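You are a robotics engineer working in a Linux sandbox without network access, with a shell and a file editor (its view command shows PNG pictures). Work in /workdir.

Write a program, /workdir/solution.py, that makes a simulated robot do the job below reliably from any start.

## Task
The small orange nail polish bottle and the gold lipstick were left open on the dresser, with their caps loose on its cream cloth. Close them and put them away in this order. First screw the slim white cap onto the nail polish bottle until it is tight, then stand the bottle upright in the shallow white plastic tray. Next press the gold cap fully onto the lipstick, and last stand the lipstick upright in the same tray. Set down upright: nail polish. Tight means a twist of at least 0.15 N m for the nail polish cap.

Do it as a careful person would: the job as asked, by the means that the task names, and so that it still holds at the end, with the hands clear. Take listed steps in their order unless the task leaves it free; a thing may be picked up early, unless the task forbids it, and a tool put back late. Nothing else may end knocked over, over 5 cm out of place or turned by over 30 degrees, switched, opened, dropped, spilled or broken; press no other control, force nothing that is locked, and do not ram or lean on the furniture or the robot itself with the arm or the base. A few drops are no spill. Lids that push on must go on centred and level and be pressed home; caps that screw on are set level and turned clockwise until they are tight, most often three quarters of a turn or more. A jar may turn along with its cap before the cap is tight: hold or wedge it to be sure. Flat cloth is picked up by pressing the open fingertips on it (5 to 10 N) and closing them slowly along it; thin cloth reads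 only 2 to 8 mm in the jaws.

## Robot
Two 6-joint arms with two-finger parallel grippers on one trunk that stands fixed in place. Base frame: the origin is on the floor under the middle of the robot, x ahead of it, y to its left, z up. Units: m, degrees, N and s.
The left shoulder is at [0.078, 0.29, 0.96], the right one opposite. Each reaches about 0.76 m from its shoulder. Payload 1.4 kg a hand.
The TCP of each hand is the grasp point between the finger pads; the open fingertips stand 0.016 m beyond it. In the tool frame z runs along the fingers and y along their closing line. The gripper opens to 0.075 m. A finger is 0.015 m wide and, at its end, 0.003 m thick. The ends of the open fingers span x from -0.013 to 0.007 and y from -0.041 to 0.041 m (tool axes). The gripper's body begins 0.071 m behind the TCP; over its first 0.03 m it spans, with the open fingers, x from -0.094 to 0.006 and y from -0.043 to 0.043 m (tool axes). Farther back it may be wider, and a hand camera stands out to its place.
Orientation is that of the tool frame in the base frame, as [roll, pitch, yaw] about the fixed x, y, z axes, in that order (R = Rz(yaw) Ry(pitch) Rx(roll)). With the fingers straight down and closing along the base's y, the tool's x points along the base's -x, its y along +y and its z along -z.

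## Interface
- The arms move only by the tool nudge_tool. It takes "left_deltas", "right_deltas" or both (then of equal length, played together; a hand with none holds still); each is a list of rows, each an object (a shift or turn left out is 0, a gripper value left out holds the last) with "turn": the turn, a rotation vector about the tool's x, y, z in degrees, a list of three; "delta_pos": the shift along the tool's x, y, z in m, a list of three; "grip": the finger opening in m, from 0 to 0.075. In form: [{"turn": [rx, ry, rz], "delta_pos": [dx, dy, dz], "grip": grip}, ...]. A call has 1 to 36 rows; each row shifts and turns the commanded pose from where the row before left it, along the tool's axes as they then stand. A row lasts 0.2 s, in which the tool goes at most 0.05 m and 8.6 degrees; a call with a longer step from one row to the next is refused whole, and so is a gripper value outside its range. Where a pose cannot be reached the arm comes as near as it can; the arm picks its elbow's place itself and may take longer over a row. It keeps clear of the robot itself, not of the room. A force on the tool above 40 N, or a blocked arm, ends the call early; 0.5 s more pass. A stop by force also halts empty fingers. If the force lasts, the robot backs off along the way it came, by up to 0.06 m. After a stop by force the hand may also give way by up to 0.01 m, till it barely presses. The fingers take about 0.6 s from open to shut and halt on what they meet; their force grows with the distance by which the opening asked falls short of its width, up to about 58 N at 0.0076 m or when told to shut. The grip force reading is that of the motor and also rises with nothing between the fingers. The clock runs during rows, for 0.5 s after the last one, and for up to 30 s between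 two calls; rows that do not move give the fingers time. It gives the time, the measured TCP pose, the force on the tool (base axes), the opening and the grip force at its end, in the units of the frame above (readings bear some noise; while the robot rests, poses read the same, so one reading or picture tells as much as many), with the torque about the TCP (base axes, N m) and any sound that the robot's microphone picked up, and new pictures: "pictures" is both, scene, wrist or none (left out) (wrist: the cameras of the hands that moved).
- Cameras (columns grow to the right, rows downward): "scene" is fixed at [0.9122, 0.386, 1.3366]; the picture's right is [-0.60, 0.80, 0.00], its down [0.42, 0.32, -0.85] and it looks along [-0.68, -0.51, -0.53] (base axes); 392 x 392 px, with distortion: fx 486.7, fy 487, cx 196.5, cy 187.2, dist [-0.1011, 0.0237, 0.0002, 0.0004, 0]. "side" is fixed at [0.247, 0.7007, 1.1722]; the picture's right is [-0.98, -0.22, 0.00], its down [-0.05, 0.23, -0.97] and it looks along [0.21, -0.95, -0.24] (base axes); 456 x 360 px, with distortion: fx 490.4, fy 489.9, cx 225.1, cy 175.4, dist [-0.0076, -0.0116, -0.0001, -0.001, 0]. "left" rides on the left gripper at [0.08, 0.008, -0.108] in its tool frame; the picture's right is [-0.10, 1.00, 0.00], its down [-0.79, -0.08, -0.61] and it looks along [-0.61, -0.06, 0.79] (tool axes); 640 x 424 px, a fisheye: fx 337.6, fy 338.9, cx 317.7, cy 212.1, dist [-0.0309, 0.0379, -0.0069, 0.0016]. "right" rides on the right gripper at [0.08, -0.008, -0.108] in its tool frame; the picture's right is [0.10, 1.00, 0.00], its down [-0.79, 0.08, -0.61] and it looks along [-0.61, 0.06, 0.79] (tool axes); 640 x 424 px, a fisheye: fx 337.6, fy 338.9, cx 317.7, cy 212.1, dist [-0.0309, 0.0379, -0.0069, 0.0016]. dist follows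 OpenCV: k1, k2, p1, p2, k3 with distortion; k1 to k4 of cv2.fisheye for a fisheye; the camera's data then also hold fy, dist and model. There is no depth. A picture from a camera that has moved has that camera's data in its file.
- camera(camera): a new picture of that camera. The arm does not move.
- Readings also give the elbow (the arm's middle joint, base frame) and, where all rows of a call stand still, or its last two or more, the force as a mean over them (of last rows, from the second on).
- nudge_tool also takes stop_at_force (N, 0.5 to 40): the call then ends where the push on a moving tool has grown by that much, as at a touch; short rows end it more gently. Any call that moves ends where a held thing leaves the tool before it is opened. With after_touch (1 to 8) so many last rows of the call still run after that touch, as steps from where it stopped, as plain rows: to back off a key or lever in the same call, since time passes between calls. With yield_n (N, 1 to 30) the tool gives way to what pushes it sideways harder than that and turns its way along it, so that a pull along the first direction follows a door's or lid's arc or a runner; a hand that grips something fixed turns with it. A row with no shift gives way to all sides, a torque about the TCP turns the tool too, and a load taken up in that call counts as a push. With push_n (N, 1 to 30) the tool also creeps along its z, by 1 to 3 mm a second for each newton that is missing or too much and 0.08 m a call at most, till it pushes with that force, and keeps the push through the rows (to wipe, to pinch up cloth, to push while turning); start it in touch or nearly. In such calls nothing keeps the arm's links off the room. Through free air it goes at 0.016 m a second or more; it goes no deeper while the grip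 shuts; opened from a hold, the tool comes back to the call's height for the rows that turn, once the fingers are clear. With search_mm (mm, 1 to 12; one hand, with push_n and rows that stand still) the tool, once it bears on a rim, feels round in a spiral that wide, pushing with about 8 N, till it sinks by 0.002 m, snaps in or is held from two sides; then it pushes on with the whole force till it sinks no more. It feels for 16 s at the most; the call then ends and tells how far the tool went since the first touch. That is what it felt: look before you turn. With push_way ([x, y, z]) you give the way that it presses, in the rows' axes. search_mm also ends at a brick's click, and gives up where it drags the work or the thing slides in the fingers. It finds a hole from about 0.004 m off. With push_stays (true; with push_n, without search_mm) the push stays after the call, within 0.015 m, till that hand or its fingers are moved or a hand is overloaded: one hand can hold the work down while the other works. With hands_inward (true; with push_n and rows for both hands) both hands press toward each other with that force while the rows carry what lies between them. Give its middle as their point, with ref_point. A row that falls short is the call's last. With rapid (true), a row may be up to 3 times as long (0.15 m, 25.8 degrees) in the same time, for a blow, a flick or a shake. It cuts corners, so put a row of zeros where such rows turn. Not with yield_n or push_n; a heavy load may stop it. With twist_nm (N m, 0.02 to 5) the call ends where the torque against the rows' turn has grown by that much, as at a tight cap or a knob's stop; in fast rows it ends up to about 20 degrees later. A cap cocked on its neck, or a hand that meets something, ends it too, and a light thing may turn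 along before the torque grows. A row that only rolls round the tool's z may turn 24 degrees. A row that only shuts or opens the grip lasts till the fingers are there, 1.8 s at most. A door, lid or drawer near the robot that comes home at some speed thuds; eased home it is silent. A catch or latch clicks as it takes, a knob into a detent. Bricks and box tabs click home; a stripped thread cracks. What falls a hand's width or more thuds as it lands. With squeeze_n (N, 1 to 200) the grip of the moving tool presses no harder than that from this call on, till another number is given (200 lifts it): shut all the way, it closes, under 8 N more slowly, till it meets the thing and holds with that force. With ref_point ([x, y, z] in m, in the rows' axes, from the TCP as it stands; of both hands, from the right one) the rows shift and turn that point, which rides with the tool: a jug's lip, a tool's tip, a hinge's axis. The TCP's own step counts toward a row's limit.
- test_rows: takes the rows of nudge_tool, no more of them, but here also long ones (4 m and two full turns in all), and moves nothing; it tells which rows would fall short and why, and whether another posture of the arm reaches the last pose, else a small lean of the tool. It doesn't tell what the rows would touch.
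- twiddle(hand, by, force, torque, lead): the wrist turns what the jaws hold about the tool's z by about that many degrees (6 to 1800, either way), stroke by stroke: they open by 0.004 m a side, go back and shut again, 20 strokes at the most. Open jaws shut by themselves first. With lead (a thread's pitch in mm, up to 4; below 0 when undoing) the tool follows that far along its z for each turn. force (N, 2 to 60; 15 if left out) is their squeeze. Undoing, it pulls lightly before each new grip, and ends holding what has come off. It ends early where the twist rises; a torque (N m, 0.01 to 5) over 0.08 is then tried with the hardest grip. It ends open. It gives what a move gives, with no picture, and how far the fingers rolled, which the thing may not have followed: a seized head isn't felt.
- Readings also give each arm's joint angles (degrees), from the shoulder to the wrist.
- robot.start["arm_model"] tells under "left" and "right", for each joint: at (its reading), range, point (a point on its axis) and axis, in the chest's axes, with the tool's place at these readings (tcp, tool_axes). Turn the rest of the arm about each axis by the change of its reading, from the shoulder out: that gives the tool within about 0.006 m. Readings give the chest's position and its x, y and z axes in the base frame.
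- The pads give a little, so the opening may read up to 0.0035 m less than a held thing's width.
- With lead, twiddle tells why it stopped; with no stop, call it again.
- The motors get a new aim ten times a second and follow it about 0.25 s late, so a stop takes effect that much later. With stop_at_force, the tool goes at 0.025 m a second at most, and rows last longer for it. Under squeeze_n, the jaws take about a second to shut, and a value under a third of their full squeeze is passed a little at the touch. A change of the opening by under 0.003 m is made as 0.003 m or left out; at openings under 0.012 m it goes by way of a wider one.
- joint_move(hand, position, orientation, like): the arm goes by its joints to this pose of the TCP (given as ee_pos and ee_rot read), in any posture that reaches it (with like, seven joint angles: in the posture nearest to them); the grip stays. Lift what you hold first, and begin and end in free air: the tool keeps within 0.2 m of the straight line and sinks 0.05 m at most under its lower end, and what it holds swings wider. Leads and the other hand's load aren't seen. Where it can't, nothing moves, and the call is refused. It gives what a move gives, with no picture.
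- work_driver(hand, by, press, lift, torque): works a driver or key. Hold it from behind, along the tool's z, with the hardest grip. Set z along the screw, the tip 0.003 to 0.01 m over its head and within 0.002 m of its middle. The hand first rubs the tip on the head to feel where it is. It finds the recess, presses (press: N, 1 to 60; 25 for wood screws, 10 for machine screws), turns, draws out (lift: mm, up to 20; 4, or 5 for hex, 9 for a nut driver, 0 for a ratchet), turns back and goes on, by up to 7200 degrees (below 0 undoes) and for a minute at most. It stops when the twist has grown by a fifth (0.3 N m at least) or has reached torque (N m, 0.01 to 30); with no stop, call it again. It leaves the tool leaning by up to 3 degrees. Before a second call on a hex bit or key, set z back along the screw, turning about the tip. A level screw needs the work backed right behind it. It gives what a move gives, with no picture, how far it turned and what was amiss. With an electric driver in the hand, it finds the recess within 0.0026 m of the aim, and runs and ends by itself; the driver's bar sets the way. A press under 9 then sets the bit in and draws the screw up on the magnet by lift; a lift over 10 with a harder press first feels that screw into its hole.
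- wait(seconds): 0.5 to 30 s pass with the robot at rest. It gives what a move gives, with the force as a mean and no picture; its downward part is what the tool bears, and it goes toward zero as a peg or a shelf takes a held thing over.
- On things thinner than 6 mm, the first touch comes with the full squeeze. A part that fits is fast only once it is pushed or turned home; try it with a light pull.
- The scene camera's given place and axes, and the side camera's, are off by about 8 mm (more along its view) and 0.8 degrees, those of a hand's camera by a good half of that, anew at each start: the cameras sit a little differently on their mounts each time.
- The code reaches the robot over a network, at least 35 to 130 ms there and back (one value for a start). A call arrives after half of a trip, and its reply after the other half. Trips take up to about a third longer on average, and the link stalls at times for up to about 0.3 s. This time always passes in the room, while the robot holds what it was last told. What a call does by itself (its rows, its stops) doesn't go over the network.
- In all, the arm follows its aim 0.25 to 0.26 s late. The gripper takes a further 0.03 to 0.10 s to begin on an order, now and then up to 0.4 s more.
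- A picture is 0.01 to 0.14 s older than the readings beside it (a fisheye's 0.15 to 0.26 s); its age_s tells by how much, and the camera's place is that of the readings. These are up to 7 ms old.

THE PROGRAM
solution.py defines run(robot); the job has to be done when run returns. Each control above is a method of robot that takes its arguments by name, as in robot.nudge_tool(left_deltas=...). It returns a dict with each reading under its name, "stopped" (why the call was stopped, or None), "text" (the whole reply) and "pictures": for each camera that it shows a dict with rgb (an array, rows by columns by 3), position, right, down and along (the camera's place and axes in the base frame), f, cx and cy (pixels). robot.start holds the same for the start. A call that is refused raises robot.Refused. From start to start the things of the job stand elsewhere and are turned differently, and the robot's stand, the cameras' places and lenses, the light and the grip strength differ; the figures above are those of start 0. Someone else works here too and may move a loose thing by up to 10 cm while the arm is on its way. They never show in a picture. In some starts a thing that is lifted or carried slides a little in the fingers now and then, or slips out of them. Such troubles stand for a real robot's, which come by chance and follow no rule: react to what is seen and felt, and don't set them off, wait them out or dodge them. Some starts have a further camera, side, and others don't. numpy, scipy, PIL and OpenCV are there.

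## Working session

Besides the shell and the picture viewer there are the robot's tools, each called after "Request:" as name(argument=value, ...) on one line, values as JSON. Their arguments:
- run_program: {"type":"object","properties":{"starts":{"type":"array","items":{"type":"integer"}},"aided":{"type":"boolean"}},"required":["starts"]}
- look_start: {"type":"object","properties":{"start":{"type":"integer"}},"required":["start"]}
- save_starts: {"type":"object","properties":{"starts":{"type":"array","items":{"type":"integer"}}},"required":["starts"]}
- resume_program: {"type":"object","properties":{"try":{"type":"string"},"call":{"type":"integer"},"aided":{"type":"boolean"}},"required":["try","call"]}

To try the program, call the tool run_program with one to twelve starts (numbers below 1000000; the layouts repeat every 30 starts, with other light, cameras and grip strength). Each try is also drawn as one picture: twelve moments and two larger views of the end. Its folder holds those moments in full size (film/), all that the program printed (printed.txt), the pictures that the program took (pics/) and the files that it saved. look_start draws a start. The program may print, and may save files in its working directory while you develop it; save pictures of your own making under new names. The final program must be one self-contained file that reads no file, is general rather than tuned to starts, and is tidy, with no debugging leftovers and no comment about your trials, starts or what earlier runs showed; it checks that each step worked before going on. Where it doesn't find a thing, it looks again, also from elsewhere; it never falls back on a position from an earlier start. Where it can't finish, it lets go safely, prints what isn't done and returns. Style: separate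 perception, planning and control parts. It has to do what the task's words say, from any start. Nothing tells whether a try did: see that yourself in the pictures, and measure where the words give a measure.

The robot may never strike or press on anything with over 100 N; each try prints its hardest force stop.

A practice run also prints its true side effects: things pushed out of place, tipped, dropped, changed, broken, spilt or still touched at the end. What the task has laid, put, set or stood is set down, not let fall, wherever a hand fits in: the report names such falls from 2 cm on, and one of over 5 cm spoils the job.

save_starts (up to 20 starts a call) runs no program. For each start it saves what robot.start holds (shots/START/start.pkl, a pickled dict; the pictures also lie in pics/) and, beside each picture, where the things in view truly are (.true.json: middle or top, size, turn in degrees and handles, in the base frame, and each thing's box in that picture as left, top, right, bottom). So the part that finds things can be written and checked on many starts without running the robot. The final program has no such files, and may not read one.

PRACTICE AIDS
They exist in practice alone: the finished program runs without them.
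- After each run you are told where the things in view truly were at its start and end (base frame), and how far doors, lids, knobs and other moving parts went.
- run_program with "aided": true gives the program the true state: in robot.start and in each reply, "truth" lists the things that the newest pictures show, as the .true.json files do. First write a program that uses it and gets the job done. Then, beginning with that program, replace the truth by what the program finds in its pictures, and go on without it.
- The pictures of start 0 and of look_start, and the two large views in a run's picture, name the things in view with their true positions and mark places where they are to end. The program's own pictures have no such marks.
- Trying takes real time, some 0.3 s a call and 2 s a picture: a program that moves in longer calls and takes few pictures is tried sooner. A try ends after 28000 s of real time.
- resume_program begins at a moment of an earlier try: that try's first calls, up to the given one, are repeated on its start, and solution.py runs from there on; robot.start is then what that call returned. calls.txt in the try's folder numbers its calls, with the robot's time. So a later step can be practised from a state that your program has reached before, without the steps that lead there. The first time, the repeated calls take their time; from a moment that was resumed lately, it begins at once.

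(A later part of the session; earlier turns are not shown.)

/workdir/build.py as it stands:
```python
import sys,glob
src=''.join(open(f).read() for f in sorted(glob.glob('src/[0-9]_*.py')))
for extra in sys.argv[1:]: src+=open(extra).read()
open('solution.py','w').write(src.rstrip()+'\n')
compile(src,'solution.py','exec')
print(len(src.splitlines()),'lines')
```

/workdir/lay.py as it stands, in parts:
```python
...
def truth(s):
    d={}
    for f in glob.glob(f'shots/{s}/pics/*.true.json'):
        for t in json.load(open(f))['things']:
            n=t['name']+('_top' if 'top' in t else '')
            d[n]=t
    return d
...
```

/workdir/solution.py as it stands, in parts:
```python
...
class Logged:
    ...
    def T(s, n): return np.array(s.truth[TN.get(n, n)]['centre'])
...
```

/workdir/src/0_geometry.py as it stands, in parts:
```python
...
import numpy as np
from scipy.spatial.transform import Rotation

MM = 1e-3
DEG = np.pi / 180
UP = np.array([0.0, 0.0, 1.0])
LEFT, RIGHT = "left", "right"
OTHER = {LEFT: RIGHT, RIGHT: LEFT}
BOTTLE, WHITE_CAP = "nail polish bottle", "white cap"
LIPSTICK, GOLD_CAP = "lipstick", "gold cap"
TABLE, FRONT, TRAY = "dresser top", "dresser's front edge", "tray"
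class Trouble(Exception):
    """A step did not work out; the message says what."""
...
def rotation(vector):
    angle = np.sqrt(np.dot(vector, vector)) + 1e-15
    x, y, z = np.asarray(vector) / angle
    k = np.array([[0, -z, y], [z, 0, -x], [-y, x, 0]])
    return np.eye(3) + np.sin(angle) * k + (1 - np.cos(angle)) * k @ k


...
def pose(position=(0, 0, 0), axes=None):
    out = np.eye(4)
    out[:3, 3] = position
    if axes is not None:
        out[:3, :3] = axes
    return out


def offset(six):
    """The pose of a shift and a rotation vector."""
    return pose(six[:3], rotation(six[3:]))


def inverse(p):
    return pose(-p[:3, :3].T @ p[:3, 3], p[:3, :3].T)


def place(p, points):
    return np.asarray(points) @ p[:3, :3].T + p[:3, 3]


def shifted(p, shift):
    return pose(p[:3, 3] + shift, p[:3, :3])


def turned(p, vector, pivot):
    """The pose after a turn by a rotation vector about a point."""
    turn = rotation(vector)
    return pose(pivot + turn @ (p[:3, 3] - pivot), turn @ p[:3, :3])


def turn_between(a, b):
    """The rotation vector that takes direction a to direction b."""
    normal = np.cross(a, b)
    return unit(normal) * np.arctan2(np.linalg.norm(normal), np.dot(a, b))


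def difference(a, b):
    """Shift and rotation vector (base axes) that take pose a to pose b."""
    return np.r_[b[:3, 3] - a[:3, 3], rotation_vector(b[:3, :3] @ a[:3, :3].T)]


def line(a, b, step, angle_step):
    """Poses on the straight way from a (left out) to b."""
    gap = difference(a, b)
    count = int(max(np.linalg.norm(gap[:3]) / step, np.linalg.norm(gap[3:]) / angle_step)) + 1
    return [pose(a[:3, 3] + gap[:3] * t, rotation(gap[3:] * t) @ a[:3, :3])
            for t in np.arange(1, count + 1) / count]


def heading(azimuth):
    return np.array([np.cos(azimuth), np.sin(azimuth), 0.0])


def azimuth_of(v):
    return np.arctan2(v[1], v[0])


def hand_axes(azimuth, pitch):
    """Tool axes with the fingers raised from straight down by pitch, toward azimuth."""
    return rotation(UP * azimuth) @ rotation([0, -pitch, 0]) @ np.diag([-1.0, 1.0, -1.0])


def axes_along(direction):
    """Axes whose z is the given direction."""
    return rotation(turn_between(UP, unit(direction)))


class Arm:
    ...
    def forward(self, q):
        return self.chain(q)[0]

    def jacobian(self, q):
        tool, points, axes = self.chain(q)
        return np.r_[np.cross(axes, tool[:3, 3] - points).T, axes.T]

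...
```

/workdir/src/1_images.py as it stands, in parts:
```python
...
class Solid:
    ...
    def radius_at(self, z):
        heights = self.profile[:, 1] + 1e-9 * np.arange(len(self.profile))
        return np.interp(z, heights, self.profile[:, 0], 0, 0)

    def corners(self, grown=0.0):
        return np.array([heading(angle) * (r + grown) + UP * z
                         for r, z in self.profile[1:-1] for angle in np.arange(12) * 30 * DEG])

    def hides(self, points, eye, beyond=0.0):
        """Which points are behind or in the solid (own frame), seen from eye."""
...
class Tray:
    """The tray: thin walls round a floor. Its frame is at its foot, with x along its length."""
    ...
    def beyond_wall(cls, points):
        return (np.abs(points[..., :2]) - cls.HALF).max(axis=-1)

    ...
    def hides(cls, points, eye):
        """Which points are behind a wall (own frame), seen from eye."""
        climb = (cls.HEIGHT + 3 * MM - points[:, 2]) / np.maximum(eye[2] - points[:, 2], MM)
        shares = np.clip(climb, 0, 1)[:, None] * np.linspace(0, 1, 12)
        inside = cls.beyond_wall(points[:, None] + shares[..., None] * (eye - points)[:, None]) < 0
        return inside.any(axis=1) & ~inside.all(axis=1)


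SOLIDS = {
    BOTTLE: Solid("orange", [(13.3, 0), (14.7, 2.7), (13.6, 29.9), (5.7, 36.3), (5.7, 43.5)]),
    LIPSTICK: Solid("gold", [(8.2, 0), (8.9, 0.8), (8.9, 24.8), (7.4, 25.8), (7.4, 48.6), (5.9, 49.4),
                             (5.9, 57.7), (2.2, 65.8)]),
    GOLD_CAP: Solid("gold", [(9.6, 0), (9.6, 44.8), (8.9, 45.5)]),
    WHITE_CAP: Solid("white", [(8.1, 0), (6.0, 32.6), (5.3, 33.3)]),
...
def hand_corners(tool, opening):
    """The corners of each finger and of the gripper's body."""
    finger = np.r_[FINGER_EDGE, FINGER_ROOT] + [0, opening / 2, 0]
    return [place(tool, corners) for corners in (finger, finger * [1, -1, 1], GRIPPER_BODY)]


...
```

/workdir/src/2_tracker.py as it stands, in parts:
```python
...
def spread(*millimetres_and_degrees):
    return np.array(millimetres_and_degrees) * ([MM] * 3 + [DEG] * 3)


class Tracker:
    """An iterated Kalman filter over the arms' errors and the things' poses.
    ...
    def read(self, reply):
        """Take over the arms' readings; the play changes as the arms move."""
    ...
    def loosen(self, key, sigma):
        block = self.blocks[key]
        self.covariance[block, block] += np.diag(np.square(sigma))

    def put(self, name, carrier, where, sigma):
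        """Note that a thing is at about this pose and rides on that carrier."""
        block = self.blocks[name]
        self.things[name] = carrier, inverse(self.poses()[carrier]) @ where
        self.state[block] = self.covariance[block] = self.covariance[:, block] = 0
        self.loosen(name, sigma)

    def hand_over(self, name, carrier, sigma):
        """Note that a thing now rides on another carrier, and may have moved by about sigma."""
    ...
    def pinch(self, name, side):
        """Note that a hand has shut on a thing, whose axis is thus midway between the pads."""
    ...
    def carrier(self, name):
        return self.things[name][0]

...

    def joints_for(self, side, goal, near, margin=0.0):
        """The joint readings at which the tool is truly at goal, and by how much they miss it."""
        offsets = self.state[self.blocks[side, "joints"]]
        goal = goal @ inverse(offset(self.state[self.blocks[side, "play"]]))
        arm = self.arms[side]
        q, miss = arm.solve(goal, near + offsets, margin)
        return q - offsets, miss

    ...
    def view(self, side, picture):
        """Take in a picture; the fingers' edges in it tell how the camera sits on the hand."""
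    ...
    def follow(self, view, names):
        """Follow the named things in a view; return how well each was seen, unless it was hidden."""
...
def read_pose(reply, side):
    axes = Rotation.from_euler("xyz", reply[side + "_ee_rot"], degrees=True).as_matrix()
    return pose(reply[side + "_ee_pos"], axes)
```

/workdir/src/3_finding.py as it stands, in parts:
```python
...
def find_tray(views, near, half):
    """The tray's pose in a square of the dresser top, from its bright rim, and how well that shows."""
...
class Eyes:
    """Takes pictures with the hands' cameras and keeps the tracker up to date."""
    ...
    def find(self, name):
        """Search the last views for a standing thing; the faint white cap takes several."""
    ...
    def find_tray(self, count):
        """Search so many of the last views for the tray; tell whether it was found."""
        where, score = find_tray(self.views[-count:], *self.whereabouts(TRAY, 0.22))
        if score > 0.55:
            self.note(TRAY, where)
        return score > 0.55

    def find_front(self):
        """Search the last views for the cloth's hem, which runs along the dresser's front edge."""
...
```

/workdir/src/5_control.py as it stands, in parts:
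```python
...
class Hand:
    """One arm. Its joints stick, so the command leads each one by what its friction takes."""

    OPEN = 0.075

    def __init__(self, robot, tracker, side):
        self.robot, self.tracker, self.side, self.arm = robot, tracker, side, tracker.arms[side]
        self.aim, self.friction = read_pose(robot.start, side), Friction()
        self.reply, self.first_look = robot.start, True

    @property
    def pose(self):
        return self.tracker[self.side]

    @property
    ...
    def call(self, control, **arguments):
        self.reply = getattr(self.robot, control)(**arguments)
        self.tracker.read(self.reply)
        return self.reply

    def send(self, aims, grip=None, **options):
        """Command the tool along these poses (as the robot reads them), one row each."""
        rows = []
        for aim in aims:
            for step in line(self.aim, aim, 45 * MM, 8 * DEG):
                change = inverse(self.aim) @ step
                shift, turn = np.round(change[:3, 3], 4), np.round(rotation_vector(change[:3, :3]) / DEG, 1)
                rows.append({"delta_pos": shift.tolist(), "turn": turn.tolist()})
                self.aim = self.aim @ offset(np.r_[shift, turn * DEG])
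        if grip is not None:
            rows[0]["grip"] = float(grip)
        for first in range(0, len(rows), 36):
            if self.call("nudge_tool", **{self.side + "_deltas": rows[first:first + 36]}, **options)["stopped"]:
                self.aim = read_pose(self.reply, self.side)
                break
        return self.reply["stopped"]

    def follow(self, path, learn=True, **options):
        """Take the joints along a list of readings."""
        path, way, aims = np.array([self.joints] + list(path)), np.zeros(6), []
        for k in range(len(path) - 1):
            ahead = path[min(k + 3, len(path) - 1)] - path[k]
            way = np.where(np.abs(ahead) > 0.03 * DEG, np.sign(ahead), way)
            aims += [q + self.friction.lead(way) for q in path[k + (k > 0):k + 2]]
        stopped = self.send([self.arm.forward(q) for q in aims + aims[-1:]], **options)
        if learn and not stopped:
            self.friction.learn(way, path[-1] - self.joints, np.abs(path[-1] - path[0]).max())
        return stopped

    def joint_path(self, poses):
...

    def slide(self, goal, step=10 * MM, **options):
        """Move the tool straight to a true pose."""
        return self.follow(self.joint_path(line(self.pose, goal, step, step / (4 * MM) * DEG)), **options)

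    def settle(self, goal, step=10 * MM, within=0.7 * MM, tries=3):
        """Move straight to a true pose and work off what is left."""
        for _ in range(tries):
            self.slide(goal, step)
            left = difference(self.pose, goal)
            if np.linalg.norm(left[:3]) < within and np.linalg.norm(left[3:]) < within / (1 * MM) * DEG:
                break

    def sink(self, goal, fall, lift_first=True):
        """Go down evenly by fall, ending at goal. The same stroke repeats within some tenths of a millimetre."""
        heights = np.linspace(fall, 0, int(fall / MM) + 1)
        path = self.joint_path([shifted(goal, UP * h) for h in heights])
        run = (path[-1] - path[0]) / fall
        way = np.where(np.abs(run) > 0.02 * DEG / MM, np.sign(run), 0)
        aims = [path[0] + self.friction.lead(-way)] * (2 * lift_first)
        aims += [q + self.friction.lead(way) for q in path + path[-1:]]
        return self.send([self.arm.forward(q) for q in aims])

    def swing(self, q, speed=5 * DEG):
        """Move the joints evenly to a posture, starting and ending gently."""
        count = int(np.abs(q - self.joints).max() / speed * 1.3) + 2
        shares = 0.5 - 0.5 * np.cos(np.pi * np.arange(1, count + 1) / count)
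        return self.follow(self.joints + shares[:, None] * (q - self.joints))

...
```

```bash
cd /workdir && cat > src/4_planning.py <<'E'
# =============================================================================
# Planning: room, routes and poses
# =============================================================================

# Balls (x, y, z, radius) round the wrist, the camera and its bar, in the tool frame.
HAND_BALLS = np.array([(-44, 0, z, 33) for z in range(-110, -260, -15)] + [(88, y, -118, 19) for y in (-9, 9)]
                      + [(x, 0, -118, 8) for x in range(0, 80, 8)]) * MM


def filled(corners):
    """Points all over a convex body, as balls of no size."""
    shares = np.linspace(0, 1, 13)[:, None, None, None]
    points = (corners[:, None] * shares + corners * (1 - shares)).reshape(-1, 3)
    points = np.r_[corners, points[np.unique(np.round(points / (8 * MM)), axis=0, return_index=True)[1]]]
    return np.c_[points, np.zeros(len(points))]


def hand_balls(opening):
    return np.vstack([HAND_BALLS] + [filled(corners) for corners in hand_corners(pose(), opening)])


def outside(*excesses):
    """Signed distance from a box, given by how much points exceed it in square directions."""
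    return np.linalg.norm(np.maximum(excesses, 0), axis=0) + np.minimum(np.max(excesses, axis=0), 0)


def backed(tool, distance):
    return tool @ pose([0, 0, -distance])


def hand_azimuth(tool):
    return azimuth_of(np.cross(tool[:3, 1], UP))


def down_the_axis(thing, height, azimuth):
    """The tool's pose with its fingers along a thing's axis, from above."""
    return pose(place(thing, UP * height), axes_along(thing[:3, 2]) @ hand_axes(azimuth, 0))


def held_upright(tool, thing, foot, azimuth):
    """Where a tool has to be, facing azimuth, for the thing that it holds to stand on foot."""
    tool = turned(tool, turn_between(thing[:3, 2], UP), thing[:3, 3])
    return shifted(turned(tool, UP * (azimuth - hand_azimuth(tool)), thing[:3, 3]), foot - thing[:3, 3])


class Room:
    """What one hand, with its load, can reach and has to keep clear of."""

    # The ornaments stand at the back of the dresser; the hands keep to a front strip of this depth.
    STRIP = 0.16

    def __init__(self, tracker, side, opening=None, ignore=(), other_tool=None):
        self.tracker, self.side, self.poses = tracker, side, tracker.poses()
        load, back, other = tracker.load(side), inverse(self.poses[side]), OTHER[side]
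        self.balls = np.vstack([hand_balls(tracker.openings[side] if opening is None else opening)]
                               + [filled(place(back @ self.poses[name], SOLIDS[name].corners())) for name in load])
        self.frames = {name: inverse(self.poses[name]) for name in tracker.things if name not in (*load, *ignore)}
        self.other = hand_balls(tracker.openings[other])
        self.other_tree = None if other in ignore else KDTree(
            place(self.poses[other] if other_tool is None else other_tool, self.other[:, :3]))
        self.strip = max([self.STRIP] + [self.inset(self.poses[name][:3, 3]) + 0.05
                                         for name in (*load, *ignore) if name in SOLIDS])

    def inset(self, point):
        """How far a point is behind the dresser's front edge."""
        return place(self.frames[FRONT], point)[0]

    def gaps(self, tool):
        """For each obstacle, the hand's distance from it in units of the wanted distance."""
        points, radii = place(tool, self.balls[:, :3]), self.balls[:, 3]
        for name, frame in self.frames.items():
            local = place(frame, points)
            x, y, z = local.T
            if name == FRONT:
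                yield (outside(-x - 6 * MM, z) - radii).min() / (8 * MM)
                yield (self.strip + 0.25 * z - x - radii).min() / (20 * MM)
            elif name == TRAY:
                yield (outside(np.abs(Tray.beyond_wall(local)) - 2 * MM, z - Tray.HEIGHT) - radii).min() / (18 * MM)
            else:
                yield (outside(np.hypot(x, y) - SOLIDS[name].radius, z - SOLIDS[name].height, -z) - radii).min() / (18 * MM)
        if self.other_tree is not None:
            distances, nearest = self.other_tree.query(points[::2])
            yield (distances - radii[::2] - self.other[nearest, 3] - 15 * MM).min() / (35 * MM)

    def crowding(self, tool):
        """0 with room all round, 1 or more where the hand would touch something."""
        return sum(max(0, 1 - gap) ** 2 for gap in self.gaps(tool))

    def joints_for(self, tool, margin=0.0):
        return self.tracker.joints_for(self.side, tool, self.tracker.joints[self.side], margin)

    def reaches(self, *tools):
        return all(self.joints_for(tool, 4 * DEG)[1] < 0.3 * MM for tool in tools)

    def best(self, options, purpose, suits=lambda tool: True):
        """Of some (cost, tool pose, further poses), the pose in reach with the least cost and crowding."""
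        least, choice = np.inf, None
        for cost, *tools in sorted(options, key=lambda option: option[0]):
            if cost >= least:
                break
            cost += max(map(self.crowding, tools))
            if cost < least and self.reaches(*tools) and suits(tools[0]):
                least, choice = cost, tools[0]
        if choice is None:
            raise Trouble(f"the {self.side} hand finds no way to {purpose}")
        return choice

    def route(self, goal):
        """Postures that lead to goal, lifted as far as it takes to keep clear."""
        def cost(postures):
            tools = [self.tracker.tool_at(self.side, a + share * (b - a)) for a, b in zip(postures, postures[1:])
                     for share in np.linspace(0, 1, int(np.abs(b - a).max() / (2.5 * DEG)) + 3)]
            steps = [np.linalg.norm(difference(a, b) * [1, 1, 1, 0.1, 0.1, 0.1]) for a, b in zip(tools, tools[1:])]
            return sum(step * (1 + 40 * self.crowding(tool)) for step, tool in zip(steps, tools))

        ends = self.poses[self.side], goal
        first, last = self.tracker.joints[self.side], self.joints_for(goal)[0]
        routes = [[first, last]]
        for rise in (0, 0.025, 0.05, 0.09):
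            top = max(end[2, 3] for end in ends) + rise
            routes.append([first] + [self.joints_for(shifted(end, UP * (top - end[2, 3])))[0]
                                     for end in ends if top > end[2, 3]] + [last])
        return min(routes, key=cost)[1:]


class Planner(Room):
    """Chooses one hand's poses for the steps of the job."""

    TURNS = np.array([0, -12, 12, -24, 24, -36, 36, -50, 50]) * DEG
    STAND_OFF = 0.05

    def outward(self, point):
        """The azimuth from the shoulder to a point."""
        return azimuth_of(point - self.tracker.arms[self.side].base)

    @property
    def inward(self):
        """The azimuth from the dresser's front to its back."""
        return azimuth_of(self.poses[FRONT][:3, 0])

    def rest(self):
        base = self.tracker.arms[self.side].base
        return pose(base * [1, 0.8, 1] + [0.21, 0, 0.1], hand_axes(0, 0))

    def overlooks(self):
        """Poses from which the camera overlooks the space in front of the robot."""
        rows = {LEFT: [(0.47, -25, 0.99, -30, 27), (0.47, -12, 0.95, -25, 35), (0.47, -38, 0.97, -50, 25),
                       (0.48, -30, 0.95, -20, 35), (0.52, -5, 0.96, -45, 40), (0.42, -25, 0.98, -35, 15)],
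                RIGHT: [(0.36, 33, 0.98, 40, 20), (0.33, 45, 1.0, 30, 5)]}[self.side]
        foot = self.tracker.arms[self.side].base * [1, 1, 0]
        return [pose(foot + heading(bearing * DEG) * radius + UP * height, hand_axes(azimuth * DEG, pitch * DEG))
                for radius, bearing, height, azimuth, pitch in rows]

    def watch(self, point, azimuth, distance, height, pitch):
        """A pose about so far from a point and above it, with a free view of it."""
        def sees(tool):
            eye = place(tool, self.tracker.mounts[self.side][:3, 3])
            return not any(SOLIDS.get(name, Tray).hides(place(frame, [point]), place(frame, eye))[0]
                           for name, frame in self.frames.items()
                           if name != FRONT and np.linalg.norm(place(frame, point)[:2]) > 0.02)

        options = [(0.3 * abs(turn) + 2 * (farther + higher),
                    pose(point - heading(azimuth + turn) * (distance + farther) + UP * (height + higher),
                         hand_axes(azimuth + turn, pitch)))
                   for turn in self.TURNS for farther in (0, 0.015, 0.03, 0.05, 0.08) for higher in (0, 0.02, 0.04, 0.07)]
        return self.best(options, "watch the other hand", sees)

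    def grasp(self, name, height, pitch, then_to=None):
        """A pose that takes a standing thing at this height, and that can go on to the point then_to."""
        point, options = place(self.poses[name], UP * height), []
        for turn in self.TURNS:
            for more in np.arange(-20 * DEG, 62 * DEG - pitch, 4 * DEG):
                tool = pose(point, hand_axes(self.outward(point) + turn, max(0, pitch + more)))
                options.append((0.3 * (abs(turn) + abs(more)), tool, backed(tool, self.STAND_OFF), shifted(tool, UP * 0.03)))
        return self.best(options, f"take the {name}", lambda tool: then_to is None or self.reaches(
            pose(then_to, rotation(UP * (self.outward(then_to) - hand_azimuth(tool))) @ tool[:3, :3])))

    def bring(self, name, feet, rise=0.03):
        """A pose in which the held thing stands upright on one of the (cost, point) feet."""
        options = []
        for cost, foot in feet:
            for turn in self.TURNS:
                tool = held_upright(self.poses[self.side], self.poses[name], foot, self.outward(foot) + turn)
                options.append((cost + 0.3 * abs(turn), shifted(tool, UP * 0.01), tool, shifted(tool, UP * rise)))
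        return shifted(self.best(options, f"bring the {name} to its place"), -UP * 0.01)

    def level_grasp(self):
        """A pose that holds the bottle low and from the side, which leaves its cap to the other hand."""
        options = []
        for turn in self.TURNS * 0.8:
            azimuth = self.inward - 15 * DEG + turn
            tool = backed(pose(place(self.poses[BOTTLE], UP * 0.014), hand_axes(azimuth, 85 * DEG)), 0.007)
            options.append((0.3 * abs(turn), tool, backed(tool, self.STAND_OFF)))
        return self.best(options, "hold the bottle")

    def screwing_pose(self):
        """Where to hold the bottle, low over the tray, so that the other hand can turn the cap."""
        other = Planner(self.tracker, OTHER[self.side])
        seat, options = inverse(self.poses[self.side]) @ self.poses[WHITE_CAP], []
        for along in np.array([0, -0.025, 0.025, -0.05, 0.05]):
            for across in (-0.02, 0, 0.02):
                foot = place(self.poses[TRAY], [along, across, Tray.HEIGHT + 0.02])
                lean = np.cross(heading(other.outward(foot)), UP)
                for turn in self.TURNS[:5]:
                    tool = held_upright(self.poses[self.side], self.poses[BOTTLE], foot, self.inward - 12 * DEG + turn)
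                    options += [(abs(along) + 0.2 * abs(turn) + 0.5 * tilt, turned(tool, lean * tilt, foot))
                                for tilt in np.array([0, 8, 16, 24, 32]) * DEG]
        return self.best(options, "offer the cap", lambda tool: other.reaches(
            *(down_the_axis(tool @ seat, height, hand_azimuth(tool) + roll * DEG)
              for height, roll in ((0.06, 90), (0.025, 45), (0.025, 0)))))

    def tray_feet(self, name):
        """(cost, point) places on the tray's floor: the bottle goes to the right end, the lipstick to the left."""
        tray = self.poses[TRAY]
        end = np.sign(tray[1, 0]) * (1 if name == LIPSTICK else -1)
        return [(5 * np.hypot(along - 0.035, across), place(tray, [end * along, across, Tray.FLOOR]))
                for along in (0.05, 0.035, 0.02, 0, -0.02, -0.035, -0.05) for across in (-0.015, 0, 0.015)]

    def cloth_feet(self, inset):
        """(cost, point) places on the cloth beside the tray, about so far from the front edge and near the shoulder."""
        front, base = self.poses[FRONT], self.tracker.arms[self.side].base
        feet = [place(front, [inset + deeper, along, 0]) for along in np.arange(-0.2, 0.2, 0.02) for deeper in (0, 0.015)]
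        return [(3 * np.linalg.norm(foot - base), np.r_[foot[:2], self.tracker.table_height]) for foot in feet
                if Tray.beyond_wall(place(self.frames[TRAY], foot)) > 0.06 and foot[1] > self.poses[TRAY][1, 3]
                and all(np.linalg.norm(place(self.frames[name], foot)) > 0.07 for name in SOLIDS if name in self.frames)]


E
python3 - <<'E'
s=open('src/0_geometry.py').read()
s=s.replace('from scipy.spatial.transform','from scipy.spatial import KDTree\nfrom scipy.spatial.transform')
open('src/0_geometry.py','w').write(s)
s=open('src/2_tracker.py').read()
s=s.replace('''    def joints_for(self''','''    def tool_at(self, side, q):
        """The tool's true pose at these joint readings."""
        joints, play = (self.state[self.blocks[side, part]] for part in ("joints", "play"))
        return self.arms[side].forward(q + joints) @ offset(play)

    def joints_for(self''')
open('src/2_tracker.py','w').write(s)

s=open('src/5_control.py').read()
s=s.replace('''    OPEN = 0.075
''','''    OPEN = 0.075
    STIFFNESS = np.array([80, 73, 73, 10, 10, 10])  # N m per radian
    MOST_LEAD = 18 * DEG
''')
s=s.replace("        self.reply, self.first_look = robot.start, True\n","        self.reply = robot.start\n")
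s=s.replace('''                self.aim = read_pose(self.reply, self.side)
                break
        return self.reply["stopped"]
''','''                self.aim = read_pose(self.reply, self.side)
                raise Trouble(self.reply["stopped"])
''')
s=s.replace('''        stopped = self.send([self.arm.forward(q) for q in aims + aims[-1:]], **options)
        if learn and not stopped:
''','''        self.send([self.arm.forward(q) for q in aims + aims[-1:]])
        if learn:
''').replace("def follow(self, path, learn=True, **options):","def follow(self, path, learn=True):")
s=s.replace('''step=10 * MM, **options):
        """Move the tool straight to a true pose."""
        return self.follow(self.joint_path(line(self.pose, goal, step, step / (4 * MM) * DEG)), **options)''','''step=10 * MM):
        """Move the tool straight to a true pose."""
        self.follow(self.joint_path(line(self.pose, goal, step, step / (4 * MM) * DEG)))''')
s=s.replace("        return self.send([self.arm.forward(q) for q in aims])\n","        self.send([self.arm.forward(q) for q in aims])\n")
a=s.index('    def swing(')
s=s[:a]+'''    def travel(self, postures, speed=5 * DEG):
        """Move the joints from posture to posture, starting and ending gently."""
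        path = [self.joints]
        for q in postures:
            count = int(1.3 * np.abs((q - path[-1]) * [1.5, 1.5, 1, 1, 1, 1]).max() / speed) + 2
            shares = 0.5 - 0.5 * np.cos(np.pi * np.arange(1, count + 1) / count)
            path += list(path[-1] + shares[:, None] * (q - path[-1]))
        self.follow(path[1:])

    def grip(self, opening, squeeze=200):
        self.send([self.aim], grip=opening, squeeze_n=squeeze)
        return self.opening

    def roll(self, start, first, last):
        """Roll about the z axis of the pose start, from one angle to another."""
        angles = np.linspace(first, last, int(abs(last - first) / (6 * DEG)) + 2)[1:]
        self.follow(self.joint_path([start @ pose(axes=rotation(UP * angle)) for angle in angles]), learn=False)

    def press(self, goal, most):
        """Press straight down at goal, harder and harder up to most (N); tell whether something snapped.

        The joints are springs, so a force comes from leading each by its share of it.
        """
        def bear(forces):
            self.send([self.arm.forward(q + give * force) for force in [*forces, forces[-1]]])
            return self.reply.get("heard") in ("snap", "click")

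        q = self.joint_path([goal])[0]
        give = self.arm.jacobian(q)[2] / -self.STIFFNESS
        most, force, snapped = min(most, self.MOST_LEAD / np.abs(give).max()), 0, False
        while force < most and not snapped:
            forces = np.minimum(force + np.arange(1, 4), most)
            snapped, force = bear(forces), forces[-1]
        bear(np.linspace(force, 0, int(force / 1.5)))
        return snapped


'''
open('src/5_control.py','w').write(s)
E
cat > src/6_job.py <<'E'
# =============================================================================
# The job
# =============================================================================

class Skills:
    """Looking for things, taking them and setting them down, each checked by eye."""

    def __init__(self, robot):
        self.tracker = Tracker(robot.start)
        self.eyes = Eyes(robot, self.tracker)
        self.left, self.right = self.hands = [Hand(robot, self.tracker, side) for side in (LEFT, RIGHT)]

    def plan(self, hand, **options):
        return Planner(self.tracker, hand.side, **options)

    def with_riders(self, name):
        return [name] + self.tracker.load(name)

    def holder(self, name):
        return next((hand for hand in self.hands if name in self.tracker.load(hand.side)), None)

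    def go(self, hand, goal, **options):
        hand.travel(self.plan(hand, **options).route(goal))

    def rest(self, hand):
        goal = self.plan(hand).rest()
        if np.linalg.norm(difference(hand.pose, goal)[:3]) > 0.03:
            self.go(hand, goal)

    def survey(self):
        """Find all things, the tray and the dresser's front edge, and learn the errors of both arms."""
        eyes, tracker = self.eyes, self.tracker
        for count, goal in enumerate(self.plan(self.left).overlooks() * 2, 1):
            self.go(self.left, goal)
            eyes.look(LEFT)
            for name in SOLIDS:
                if eyes.missed[name]:
                    eyes.find(name)
            if count >= 4 and tracker.solids:
                if TRAY not in tracker.things:
                    eyes.find_tray(4)
                if FRONT not in tracker.things:
                    eyes.find_front()
            missing = [name for name in (*SOLIDS, TRAY, FRONT) if name not in tracker.things]
            if not missing:
                self.go(self.right, self.plan(self.right).overlooks()[0])
                eyes.look(RIGHT)
                return
        raise Trouble("cannot find the " + " and the ".join(missing))

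    def locate(self, *names):
        """Look for those of the things that were not where they were last expected."""
        eyes = self.eyes
        if any(eyes.missed[name] for name in names):
            eyes.views = []
            self.rest(self.right)
        for goal in self.plan(self.left).overlooks():
            if any(eyes.missed[name] for name in names):
                self.go(self.left, goal)
                eyes.look(LEFT)
                for name in SOLIDS:
                    if eyes.missed[name] and self.tracker.carrier(name) == TABLE:
                        eyes.find(name)
        for name in names:
            if eyes.missed[name]:
                raise Trouble(f"cannot find the {name}")

    def confirm(self, name, *hands):
        """Check with these hands' cameras that a thing is where it is expected."""
        if not any([name in self.eyes.look(hand.side) for hand in hands]):
            self.eyes.missed[name] += 1
            raise Trouble(f"the {name} is not where it was")
        self.eyes.missed[name] = 0

    def take(self, hand, name, tool, opening, squeeze, watcher=None):
        """Close in on a standing thing by eye and grip it; tool is the planned pose."""
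        tracker, watcher = self.tracker, watcher or hand
        grasp = inverse(tracker[name]) @ tool
        hand.grip(opening)
        self.go(hand, shifted(backed(tool, Planner.STAND_OFF), UP * 0.015))
        for distance, step in ((0.03, 10 * MM), (0, 5 * MM)):
            self.confirm(name, watcher)
            hand.settle(backed(tracker[name] @ grasp, distance), step, 1 * MM, 2)
        self.confirm(name, watcher)
        if np.linalg.norm(difference(hand.pose, tracker[name] @ grasp)[:3]) > 1.2 * MM:
            hand.settle(tracker[name] @ grasp, 5 * MM, 1 * MM)
        width = 2 * SOLIDS[name].radius_at(grasp[2, 3])
        if abs(hand.grip(0, squeeze) - width) > 5 * MM:
            raise Trouble(f"the fingers missed the {name}")
        tracker.pinch(name, hand.side)
        self.confirm(name, watcher)

    def pick(self, hand, name, height, pitch, squeeze, then_to=None):
        self.locate(name)
        opening = 2 * SOLIDS[name].radius + 0.022
        tool = self.plan(hand, opening=opening, ignore=self.with_riders(name)).grasp(name, height, pitch, then_to)
        self.take(hand, name, tool, opening, squeeze)

    def release(self, hand):
        """Open the fingers and draw them back."""
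        hand.grip(min(hand.opening + 0.022, Hand.OPEN))
        hand.slide(shifted(backed(hand.pose, 0.04), UP * 0.005))

    def set_down(self, hand, name, feet):
        """Stand the held thing on the best of the (cost, point) feet, and let go when it is felt to stand."""
        tracker = self.tracker
        tool = self.plan(hand).bring(name, feet)
        foot, azimuth = (tool @ inverse(hand.pose) @ tracker[name])[:3, 3], hand_azimuth(tool)
        self.go(hand, shifted(tool, UP * 0.02))
        self.confirm(name, hand)
        hand.settle(held_upright(hand.pose, tracker[name], foot + UP * 0.012, azimuth), 5 * MM, 1.5 * MM, 2)
        goal = hand.pose
        for fall in (0.016, 0.004, 0.004, 0.004):
            goal = shifted(goal, -UP * fall)
            hand.sink(goal, fall, lift_first=False)
            if hand.pose[2, 3] - goal[2, 3] > 3 * MM:
                break
        else:
            raise Trouble(f"the {name} finds nothing to stand on")
        tracker.seat(name, TABLE, foot[2] - tracker.table_height, spread(2, 2, 0, 0, 0, 0))
        tracker.loosen(name, spread(0, 0, 1.5, 0, 0, 0))
        self.release(hand)
        self.confirm(name, hand)


class Fitting:
    """Lowers the cap in the left hand onto a narrow neck while both cameras watch.

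    The arm is coarser than the fit, but a stroke repeats well. So each stroke is
    rehearsed just above the neck and trimmed, and only then carried through.
    """

    # Aims (forward, left) round the neck's middle in mm, against the cameras' own errors.
    AIMS = [(0, 0), (0, 0), (-0.6, 0), (0.6, 0), (-1.1, 0), (1.1, 0), (0, 0.5), (0, -0.5),
            (-0.6, 0.5), (0.6, -0.5), (-0.6, -0.5), (0.6, 0.5), (-1.6, 0), (1.6, 0)]

    def __init__(self, skills, cap, base, azimuth):
        self.eyes, self.tracker, self.hand = skills.eyes, skills.tracker, skills.left
        self.cap, self.base, self.azimuth, self.trim, self.goal = cap, base, azimuth, np.zeros(3), None

    @property
    def gap(self):
        """From the base's foot to the cap's mouth."""
        poses = self.tracker.poses()
        return poses[self.cap][:3, 3] - poses[self.base][:3, 3]

    def look(self):
        seen = [name for side in (LEFT, RIGHT) for name in self.eyes.look(side, (self.base, self.cap))]
        for name in (self.base, self.cap):
            self.eyes.missed[name] = int(name not in seen)
        for name in {self.base, self.cap} - set(seen):
            raise Trouble(f"the {name} is not where it was")

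    def rehearse(self, gap, stroke, within):
        for count in range(7):
            foot = self.tracker[self.base][:3, 3] + gap + self.trim
            self.goal = held_upright(self.hand.pose, self.tracker[self.cap], foot, self.azimuth)
            self.hand.sink(self.goal, stroke)
            if not count:
                self.look()
            miss = self.gap - gap
            self.trim -= 0.6 * np.clip(miss, -3 * MM, 3 * MM)
            if np.linalg.norm(miss[:2]) < within and abs(miss[2]) < 1.5 * MM:
                break

    def lower(self, height):
        """Carry the last stroke on until the cap's mouth would be at this height."""
        fall = self.gap[2] - height
        self.goal = shifted(self.goal, -UP * fall)
        self.hand.sink(self.goal, fall, lift_first=False)

    def enter(self, rim, stroke):
        """Get the cap's mouth past a rim at this height."""
        for aim in self.AIMS:
            self.rehearse(rotation(UP * self.azimuth) @ [*aim, 2.5] * MM + UP * rim, stroke, 0.45 * MM)
            self.lower(rim - 4.5 * MM)
            self.tracker.loosen(self.base, spread(1, 1, 0.1, 1, 1, 0))
            self.look()
            if self.gap[2] < rim - 2 * MM:
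                return
            self.tracker.seat(self.base, TABLE, 0, spread(0.5, 0.5, 0, 0, 0, 0))
        raise Trouble(f"the {self.cap} does not go onto the {self.base}")


class Job(Skills):
    """The steps of the job, in their order."""

    CAP_SET_ON, CAP_SCREWED_ON = 0.0394, 0.036
    SLEEVE_RIM, CAP_RESTING, CAP_SNAPPED = 0.0495, 0.0275, 0.0263
    TIGHT = 0.2  # N m, with a margin for the readings' noise

    def __init__(self, robot):
        super().__init__(robot)
        self.steps = [("find the things", self.survey),
                      ("set the white cap on the nail polish", self.cap_bottle),
                      ("screw the white cap tight", self.screw),
                      ("stand the nail polish in the tray", self.stow_bottle),
                      ("set the gold cap on the lipstick", self.cap_lipstick),
                      ("press the gold cap home", self.press),
                      ("stand the lipstick in the tray", self.stow_lipstick)]

    def bring_cap(self, cap, base, rim):
        """Hold the cap over its base, with the right camera looking on from the side."""
        self.locate(base)
        foot = self.tracker[base][:3, 3]
        above = foot + UP * (SOLIDS[base].height + 0.015)
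        tool = self.plan(self.left, ignore=(base, RIGHT)).bring(cap, [(0, above)], 0.01)
        azimuth = hand_azimuth(tool)
        self.go(self.right, self.plan(self.right, other_tool=tool, ignore=[cap]).watch(
            foot + UP * rim, azimuth + 75 * DEG, 0.1, 0.04, 48 * DEG))
        self.eyes.look(RIGHT)
        self.go(self.left, tool)
        fitting = Fitting(self, cap, base, azimuth)
        self.tracker.loosen(cap, spread(1, 1, 1, 2, 2, 0))
        fitting.look()
        return fitting

    def cap_bottle(self):
        tracker, neck = self.tracker, SOLIDS[BOTTLE].height
        if not self.holder(WHITE_CAP):
            self.pick(self.left, WHITE_CAP, 0.023, 42 * DEG, 20, place(tracker[BOTTLE], UP * 0.09))
        self.bring_cap(WHITE_CAP, BOTTLE, neck).enter(neck, 12 * MM)
        tracker.seat(BOTTLE, TABLE, 0, spread(1, 1, 0, 0, 0, 0))
        tracker.put(WHITE_CAP, BOTTLE, shifted(tracker[BOTTLE], UP * self.CAP_SET_ON), spread(0.1, 0.1, 1, 0.3, 0.3, 0.1))
        self.release(self.left)
        self.confirm(WHITE_CAP, self.left, self.right)

    def twist(self, readings):
        """The twist between the hands about the bottle's axis (N m), as a mean of so many readings."""
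        replies = [self.right.reply] + [self.right.call("wait", seconds=0.5) for _ in range(readings - 1)]
        return np.mean([np.subtract(reply["right_torque"], reply["left_torque"]) / 2 for reply in replies], axis=0) \
            @ self.tracker[BOTTLE][:3, 2]

    def screw(self):
        """Hold the bottle in the left hand and turn the cap with the right, a quarter turn at a time."""
        tracker, left, right = self.tracker, self.left, self.right
        if not self.holder(BOTTLE):
            self.locate(BOTTLE)
            tool = self.plan(left, opening=0.052, ignore=(BOTTLE, WHITE_CAP, RIGHT)).level_grasp()
            self.go(right, self.plan(right, other_tool=shifted(tool, UP * 0.05)).watch(
                place(tracker[BOTTLE], UP * 0.035), hand_azimuth(tool) + 100 * DEG, 0.12, 0.07, 45 * DEG))
            self.take(left, BOTTLE, tool, 0.052, 50, watcher=right)
        tool = self.plan(left, ignore=[RIGHT]).screwing_pose()
        azimuth = hand_azimuth(tool) + 90 * DEG
        right.grip(0.03)
        self.go(right, pose(tool[:3, 3] + UP * 0.14 - heading(azimuth) * 0.06, hand_axes(azimuth, 20 * DEG)))
        self.go(left, tool)
        left.settle(tool, within=2 * MM, tries=1)
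        self.confirm(BOTTLE, right)
        right.settle(down_the_axis(tracker[WHITE_CAP], 0.057, azimuth), within=1.5 * MM, tries=2)
        for _ in range(10):
            self.confirm(WHITE_CAP, right)
            right.settle(down_the_axis(tracker[WHITE_CAP], 0.025, azimuth), 5 * MM, 1 * MM)
            if right.grip(0, 32) < 0.009:
                raise Trouble("the fingers missed the white cap")
            start = right.pose
            for angle in np.arange(1, 7) * 15 * DEG:
                right.roll(start, angle - 15 * DEG, angle)
                if self.twist(1) > 0.6 * self.TIGHT and self.twist(5) > self.TIGHT:
                    return
            right.grip(0.03)
            right.roll(start, 90 * DEG, 0)
            tracker.loosen(WHITE_CAP, spread(0, 0, 1, 0, 0, 0))
            tracker.loosen(BOTTLE, spread(1, 1, 1, 2, 2, 0))
        raise Trouble("the white cap does not get tight")

    def stow(self, name, hand, watcher):
        """Stand the held thing in the tray, which is looked for anew with both cameras."""
        for turn in np.array([0, 25, -25]) * DEG:
            middle = self.tracker[TRAY][:3, 3]
            tool = self.plan(hand, ignore=[watcher.side]).bring(name, self.plan(hand).tray_feet(name))
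            planner = self.plan(watcher, other_tool=shifted(tool, UP * 0.03))
            self.go(watcher, planner.watch(middle + UP * Tray.HEIGHT, planner.outward(middle) + turn, 0.13, 0.12, 30 * DEG))
            self.eyes.look(watcher.side)
            if self.eyes.find_tray(1 + (turn != 0)):
                return self.set_down(hand, name, self.plan(hand).tray_feet(name))
        raise Trouble("cannot find the tray")

    def stow_bottle(self):
        tracker, left, right = self.tracker, self.left, self.right
        if self.holder(BOTTLE) is left:
            right.grip(0.03)
            right.slide(backed(right.pose, 0.035))
            bottle = tracker[BOTTLE]
            left.settle(held_upright(left.pose, bottle, bottle[:3, 3], hand_azimuth(left.pose)), within=2 * MM, tries=1)
            planner = self.plan(right, opening=0.036, ignore=(BOTTLE, WHITE_CAP, LEFT))
            tool = planner.grasp(WHITE_CAP, 0.022, 0, place(tracker[TRAY], UP * 0.07))
            grasp = inverse(tracker[BOTTLE]) @ tool
            right.settle(backed(tool, 0.035), within=2 * MM, tries=1)
            tracker.loosen(BOTTLE, spread(1, 1, 1, 2, 2, 0))
            self.confirm(BOTTLE, right)
            right.settle(tracker[BOTTLE] @ grasp, 5 * MM, 1 * MM)
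            if right.grip(0, 30) < 0.009:
                raise Trouble("the fingers missed the white cap")
            tracker.hand_over(BOTTLE, RIGHT, spread(1.5, 1.5, 1, 2, 2, 0.1))
            self.release(left)
            self.confirm(BOTTLE, right)
        left.grip(Hand.OPEN)
        self.stow(BOTTLE, right, left)

    def cap_lipstick(self):
        tracker = self.tracker
        self.right.grip(Hand.OPEN)
        if not self.holder(GOLD_CAP):
            self.pick(self.left, GOLD_CAP, 0.034, 40 * DEG, 50, place(tracker[LIPSTICK], UP * 0.125))
        fitting = self.bring_cap(GOLD_CAP, LIPSTICK, self.SLEEVE_RIM)
        fitting.rehearse(UP * (SOLIDS[LIPSTICK].height + 3 * MM), 8 * MM, 0.8 * MM)
        fitting.lower(self.SLEEVE_RIM + 7 * MM)
        fitting.enter(self.SLEEVE_RIM, 6 * MM)
        fitting.lower(self.CAP_RESTING - 2 * MM)
        fitting.look()
        if fitting.gap[2] > self.CAP_RESTING + 4 * MM:
            raise Trouble("the gold cap sticks on the sleeve")

    def press(self):
        tracker, left = self.tracker, self.left
        aside = (tracker[LIPSTICK] - tracker[GOLD_CAP])[:3, 3] * [1, 1, 0]
        if not left.press(shifted(left.pose, aside), 33):
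            raise Trouble("the gold cap does not snap on")
        cap, lipstick = tracker[GOLD_CAP], tracker[GOLD_CAP] @ pose(-UP * self.CAP_SNAPPED)
        tracker.put(LIPSTICK, LEFT, lipstick, spread(1.5, 1.5, 1.5, 2, 2, 0.1))
        tracker.put(GOLD_CAP, LIPSTICK, cap, spread(0.1, 0.1, 0.5, 0.1, 0.1, 0.1))

    def stow_lipstick(self):
        self.stow(LIPSTICK, self.left, self.right)

    def regroup(self):
        """After a mishap: see what the hands still hold and get them clear."""
        for hand in self.hands:
            if hand.opening < 0.006:
                for name in self.tracker.load(hand.side)[:1]:
                    self.tracker.seat(name, TABLE, 0, spread(2, 2, 0, 0, 0, 0))
                    self.eyes.missed[name] = 1
            if self.tracker.load(hand.side):
                hand.slide(shifted(hand.pose, UP * 0.03))
            else:
                self.release(hand)

    def run(self):
        troubles = 0
        while self.steps and troubles < 3:
            try:
                self.steps[0][1]()
                self.steps.pop(0)
                troubles = 0
            except Trouble as trouble:
                print(f"Trying to {self.steps[0][0]}: {trouble}")
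                troubles += 1
                self.regroup()
        for hand in self.hands[::-1]:
            self.rest(hand)
        print("Not done: " + "; ".join(words for words, _ in self.steps) if self.steps else "Done.")


def run(robot):
    Job(robot).run()
E
cat > dev.py <<'E'


# ---------------------------------------------------------------- dev harness
import pickle, os, time, traceback, copy, sys
np.set_printoptions(precision=2, suppress=True, linewidth=200)
TN = {BOTTLE: 'nail polish', WHITE_CAP: 'nail polish cap', LIPSTICK: 'lipstick', GOLD_CAP: 'lipstick cap'}
SN = {BOTTLE: 'B', WHITE_CAP: 'W', LIPSTICK: 'L', GOLD_CAP: 'G'}
def log(*a):
    with open('trace.txt', 'a') as f: print(f'[{R.n}]', *a, file=f)
class Logged:
    def __init__(s, robot):
        s.r = robot; s.start = robot.start; s.Refused = robot.Refused; s.log = []; s.truth = {}; s.n = 0; s.note(None, {}, robot.start)
    def note(s, name, kw, o):
        for t in o.get('truth') or []: s.truth[t['name'] + ('_top' if 'top' in t else '')] = dict(t, n=s.n)
        e = dict(o); e['pictures'] = {k: {a: b for a, b in p.items() if a != 'rgb'} for k, p in (o.get('pictures') or {}).items()}
        s.log.append((s.n, name, kw, e))
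        if s.n and (o.get('heard') or o.get('stopped')): log('!!', o.get('heard'), o.get('stopped'))
    def __getattr__(s, name):
        if name.startswith('__') or name == 'r': raise AttributeError(name)
        f = getattr(s.r, name)
        def g(**kw):
            s.n += 1; o = f(**kw); s.note(name, kw, o); return o
        return g
    def __getstate__(s): return {k: v for k, v in s.__dict__.items() if k not in ('r', 'Refused', 'start')}
    def __setstate__(s, d): s.__dict__.update(d)
    def save(s): pickle.dump(s.log, open('log.pkl', 'wb'))
class _P(pickle.Pickler):
    def persistent_id(s, o):
        if isinstance(o, type) and globals().get(o.__name__) is o and o.__module__ == __name__: return o.__name__
class _U(pickle.Unpickler):
    def persistent_load(s, n): return globals()[n]
def checkpoint(job):
    v, job.eyes.views = job.eyes.views, []
    _P(open(f'ck_{R.n}.pkl', 'wb'), 2).dump((R, job)); job.eyes.views = v
def P(p): return '(%.0f %.0f %.0f az%.0f p%.0f)' % (*(p[:3, 3] * 1e3), hand_azimuth(p) / DEG, np.degrees(np.arccos(-p[2, 2])))
def tell(h, tag='', goal=None):
    o = h.reply; s = h.side
    e = '' if goal is None else 'err %s' % (difference(goal, h.pose)[:3] * 1e3).round(1)
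    log(f"{s[0]} {tag} t{o['t']} {P(h.pose)} {e} F{o[s+'_ft_force']} w{o[s+'_width']}")
def wrap(cls, name, after=None, before=None):
    f = getattr(cls, name, None) if isinstance(cls, type) else cls.get(name)
    if f is None: return
    def g(*a, **k):
        if before: before(*a, **k)
        r = f(*a, **k)
        if after: after(r, *a, **k)
        return r
    g.__name__ = name
    setattr(cls, name, g) if isinstance(cls, type) else cls.__setitem__(name, g)
def _things(m, T, view, names):
    Q = T.poses(); out = []
    for n in names:
        t = R.truth.get(TN[n]); c = place(Q[n], UP * SOLIDS[n].height / 2)
        out.append(SN[n] + ('(-)' if n not in m else '(%.2f) %s/%.0f' % (m[n], ' '.join('%.0f' % x for x in c * 1e3), np.degrees(np.arccos(min(1, Q[n][2, 2])))) + ('' if t is None or t['n'] != R.n else ' d%s/%s' % (','.join('%.0f' % x for x in (c - t['centre']) * 1e3), t['tilt']))))
    log('   see', view.side[0], '; '.join(out))
wrap(Tracker, 'follow', _things)
wrap(Tracker, 'view', before=lambda T, side, p: R.log[-1][3].__setitem__('tracker', {k: copy.deepcopy(v) for k, v in T.__dict__.items() if k != 'arms'}))
wrap(Hand, 'settle', lambda r, h, g, *a, **k: tell(h, 'settle', g))
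wrap(Hand, 'grip', lambda r, h, *a, **k: tell(h, 'grip'))
wrap(Hand, 'press', lambda r, h, *a, **k: log('press', r, 'Fz', [e[3]['left_ft_force'][2] for e in R.log[-4:]]))
wrap(Hand, 'sink', lambda r, h, g, fall, lift_first=True: lift_first or tell(h, 'sink', g))
wrap(Skills, 'go', lambda r, j, h, g, **k: tell(h, 'go', g))
wrap(Room, 'best', lambda r, room, o, purpose, *a: log('   plan', room.side[0], purpose, P(r), 'crowd %.2f' % room.crowding(r), np.array(list(room.gaps(r))).round(1)))
def _route(r, room, goal):
    ps = [room.tracker.joints[room.side]] + r
    g = np.array([list(room.gaps(room.tracker.tool_at(room.side, a + s * (b - a)))) for a, b in zip(ps, ps[1:]) for s in np.linspace(0.1, 0.9, 7)])
    if g.size and g.min() < 0.6: log('   route', len(r), g.min(axis=0).round(1), list(room.frames))
wrap(Room, 'route', _route)
wrap(globals(), 'search', lambda r, v, name, *a: log('   search', SN[name], len(v), '%.2f' % r[1], None if r[0] is None else r[0][:3, 3] * 1e3))
def _tray(r, v, *a):
    t = R.truth.get('pod tray'); log('   tray', len(v), '%.2f' % r[1], None if r[0] is None else (r[0][:3, 3] * 1e3).round(), t and (t['centre'], t['n']))
wrap(globals(), 'find_tray', _tray)
wrap(globals(), 'find_hem', lambda r, v, *a: log('   hem %.2f' % r[1], azimuth_of(r[0][:3, 0]) / DEG))
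_gap = lambda f: (rotation(-UP * f.azimuth) @ f.gap * 1e3).round(2)
wrap(Fitting, 'rehearse', lambda r, f, gap, *a: log('rehearsed', SN[f.cap], (rotation(-UP * f.azimuth) @ gap * 1e3).round(1), _gap(f), 'trim', (f.trim * 1e3).round(1)))
wrap(Fitting, 'lower', lambda r, f, h: log('lowered', SN[f.cap], _gap(f)))
wrap(Fitting, 'look', lambda r, f: log('   gap', _gap(f)))
wrap(Job, 'twist', lambda r, j, n: log('twist', n, '%.2f' % r, j.right.reply['right_torque'][2], j.right.reply['left_torque'][2], j.right.opening))
def _step(name):
    def f(j, *a, **k):
        log('==', name, 'cpu %.0f' % time.process_time()); checkpoint(j); R.save()
        if name == 'regroup' and STOP_AT_TROUBLE: R.camera(camera=LEFT); R.camera(camera=RIGHT); raise SystemError('stop at trouble')
    return f
for _n in ('survey', 'cap_bottle', 'screw', 'stow_bottle', 'cap_lipstick', 'press', 'stow_lipstick', 'regroup'): wrap(Job, _n, before=_step(_n))
STOP_AT_TROUBLE = False
RESUME = None
def run(robot):
    global R
    if RESUME:
        R, job = _U(open('/workdir/runs/' + RESUME, 'rb')).load(); R.r = robot; R.Refused = robot.Refused; R.start = robot.start
    else:
        R = Logged(robot); job = Job(R)
    try: job.run()
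    except Exception: print(traceback.format_exc()[-700:])
    R.save(); print('calls', R.n, 'cpu %.0f' % time.process_time())
E
python3 build.py dev.py
```

```text
1695 lines
```

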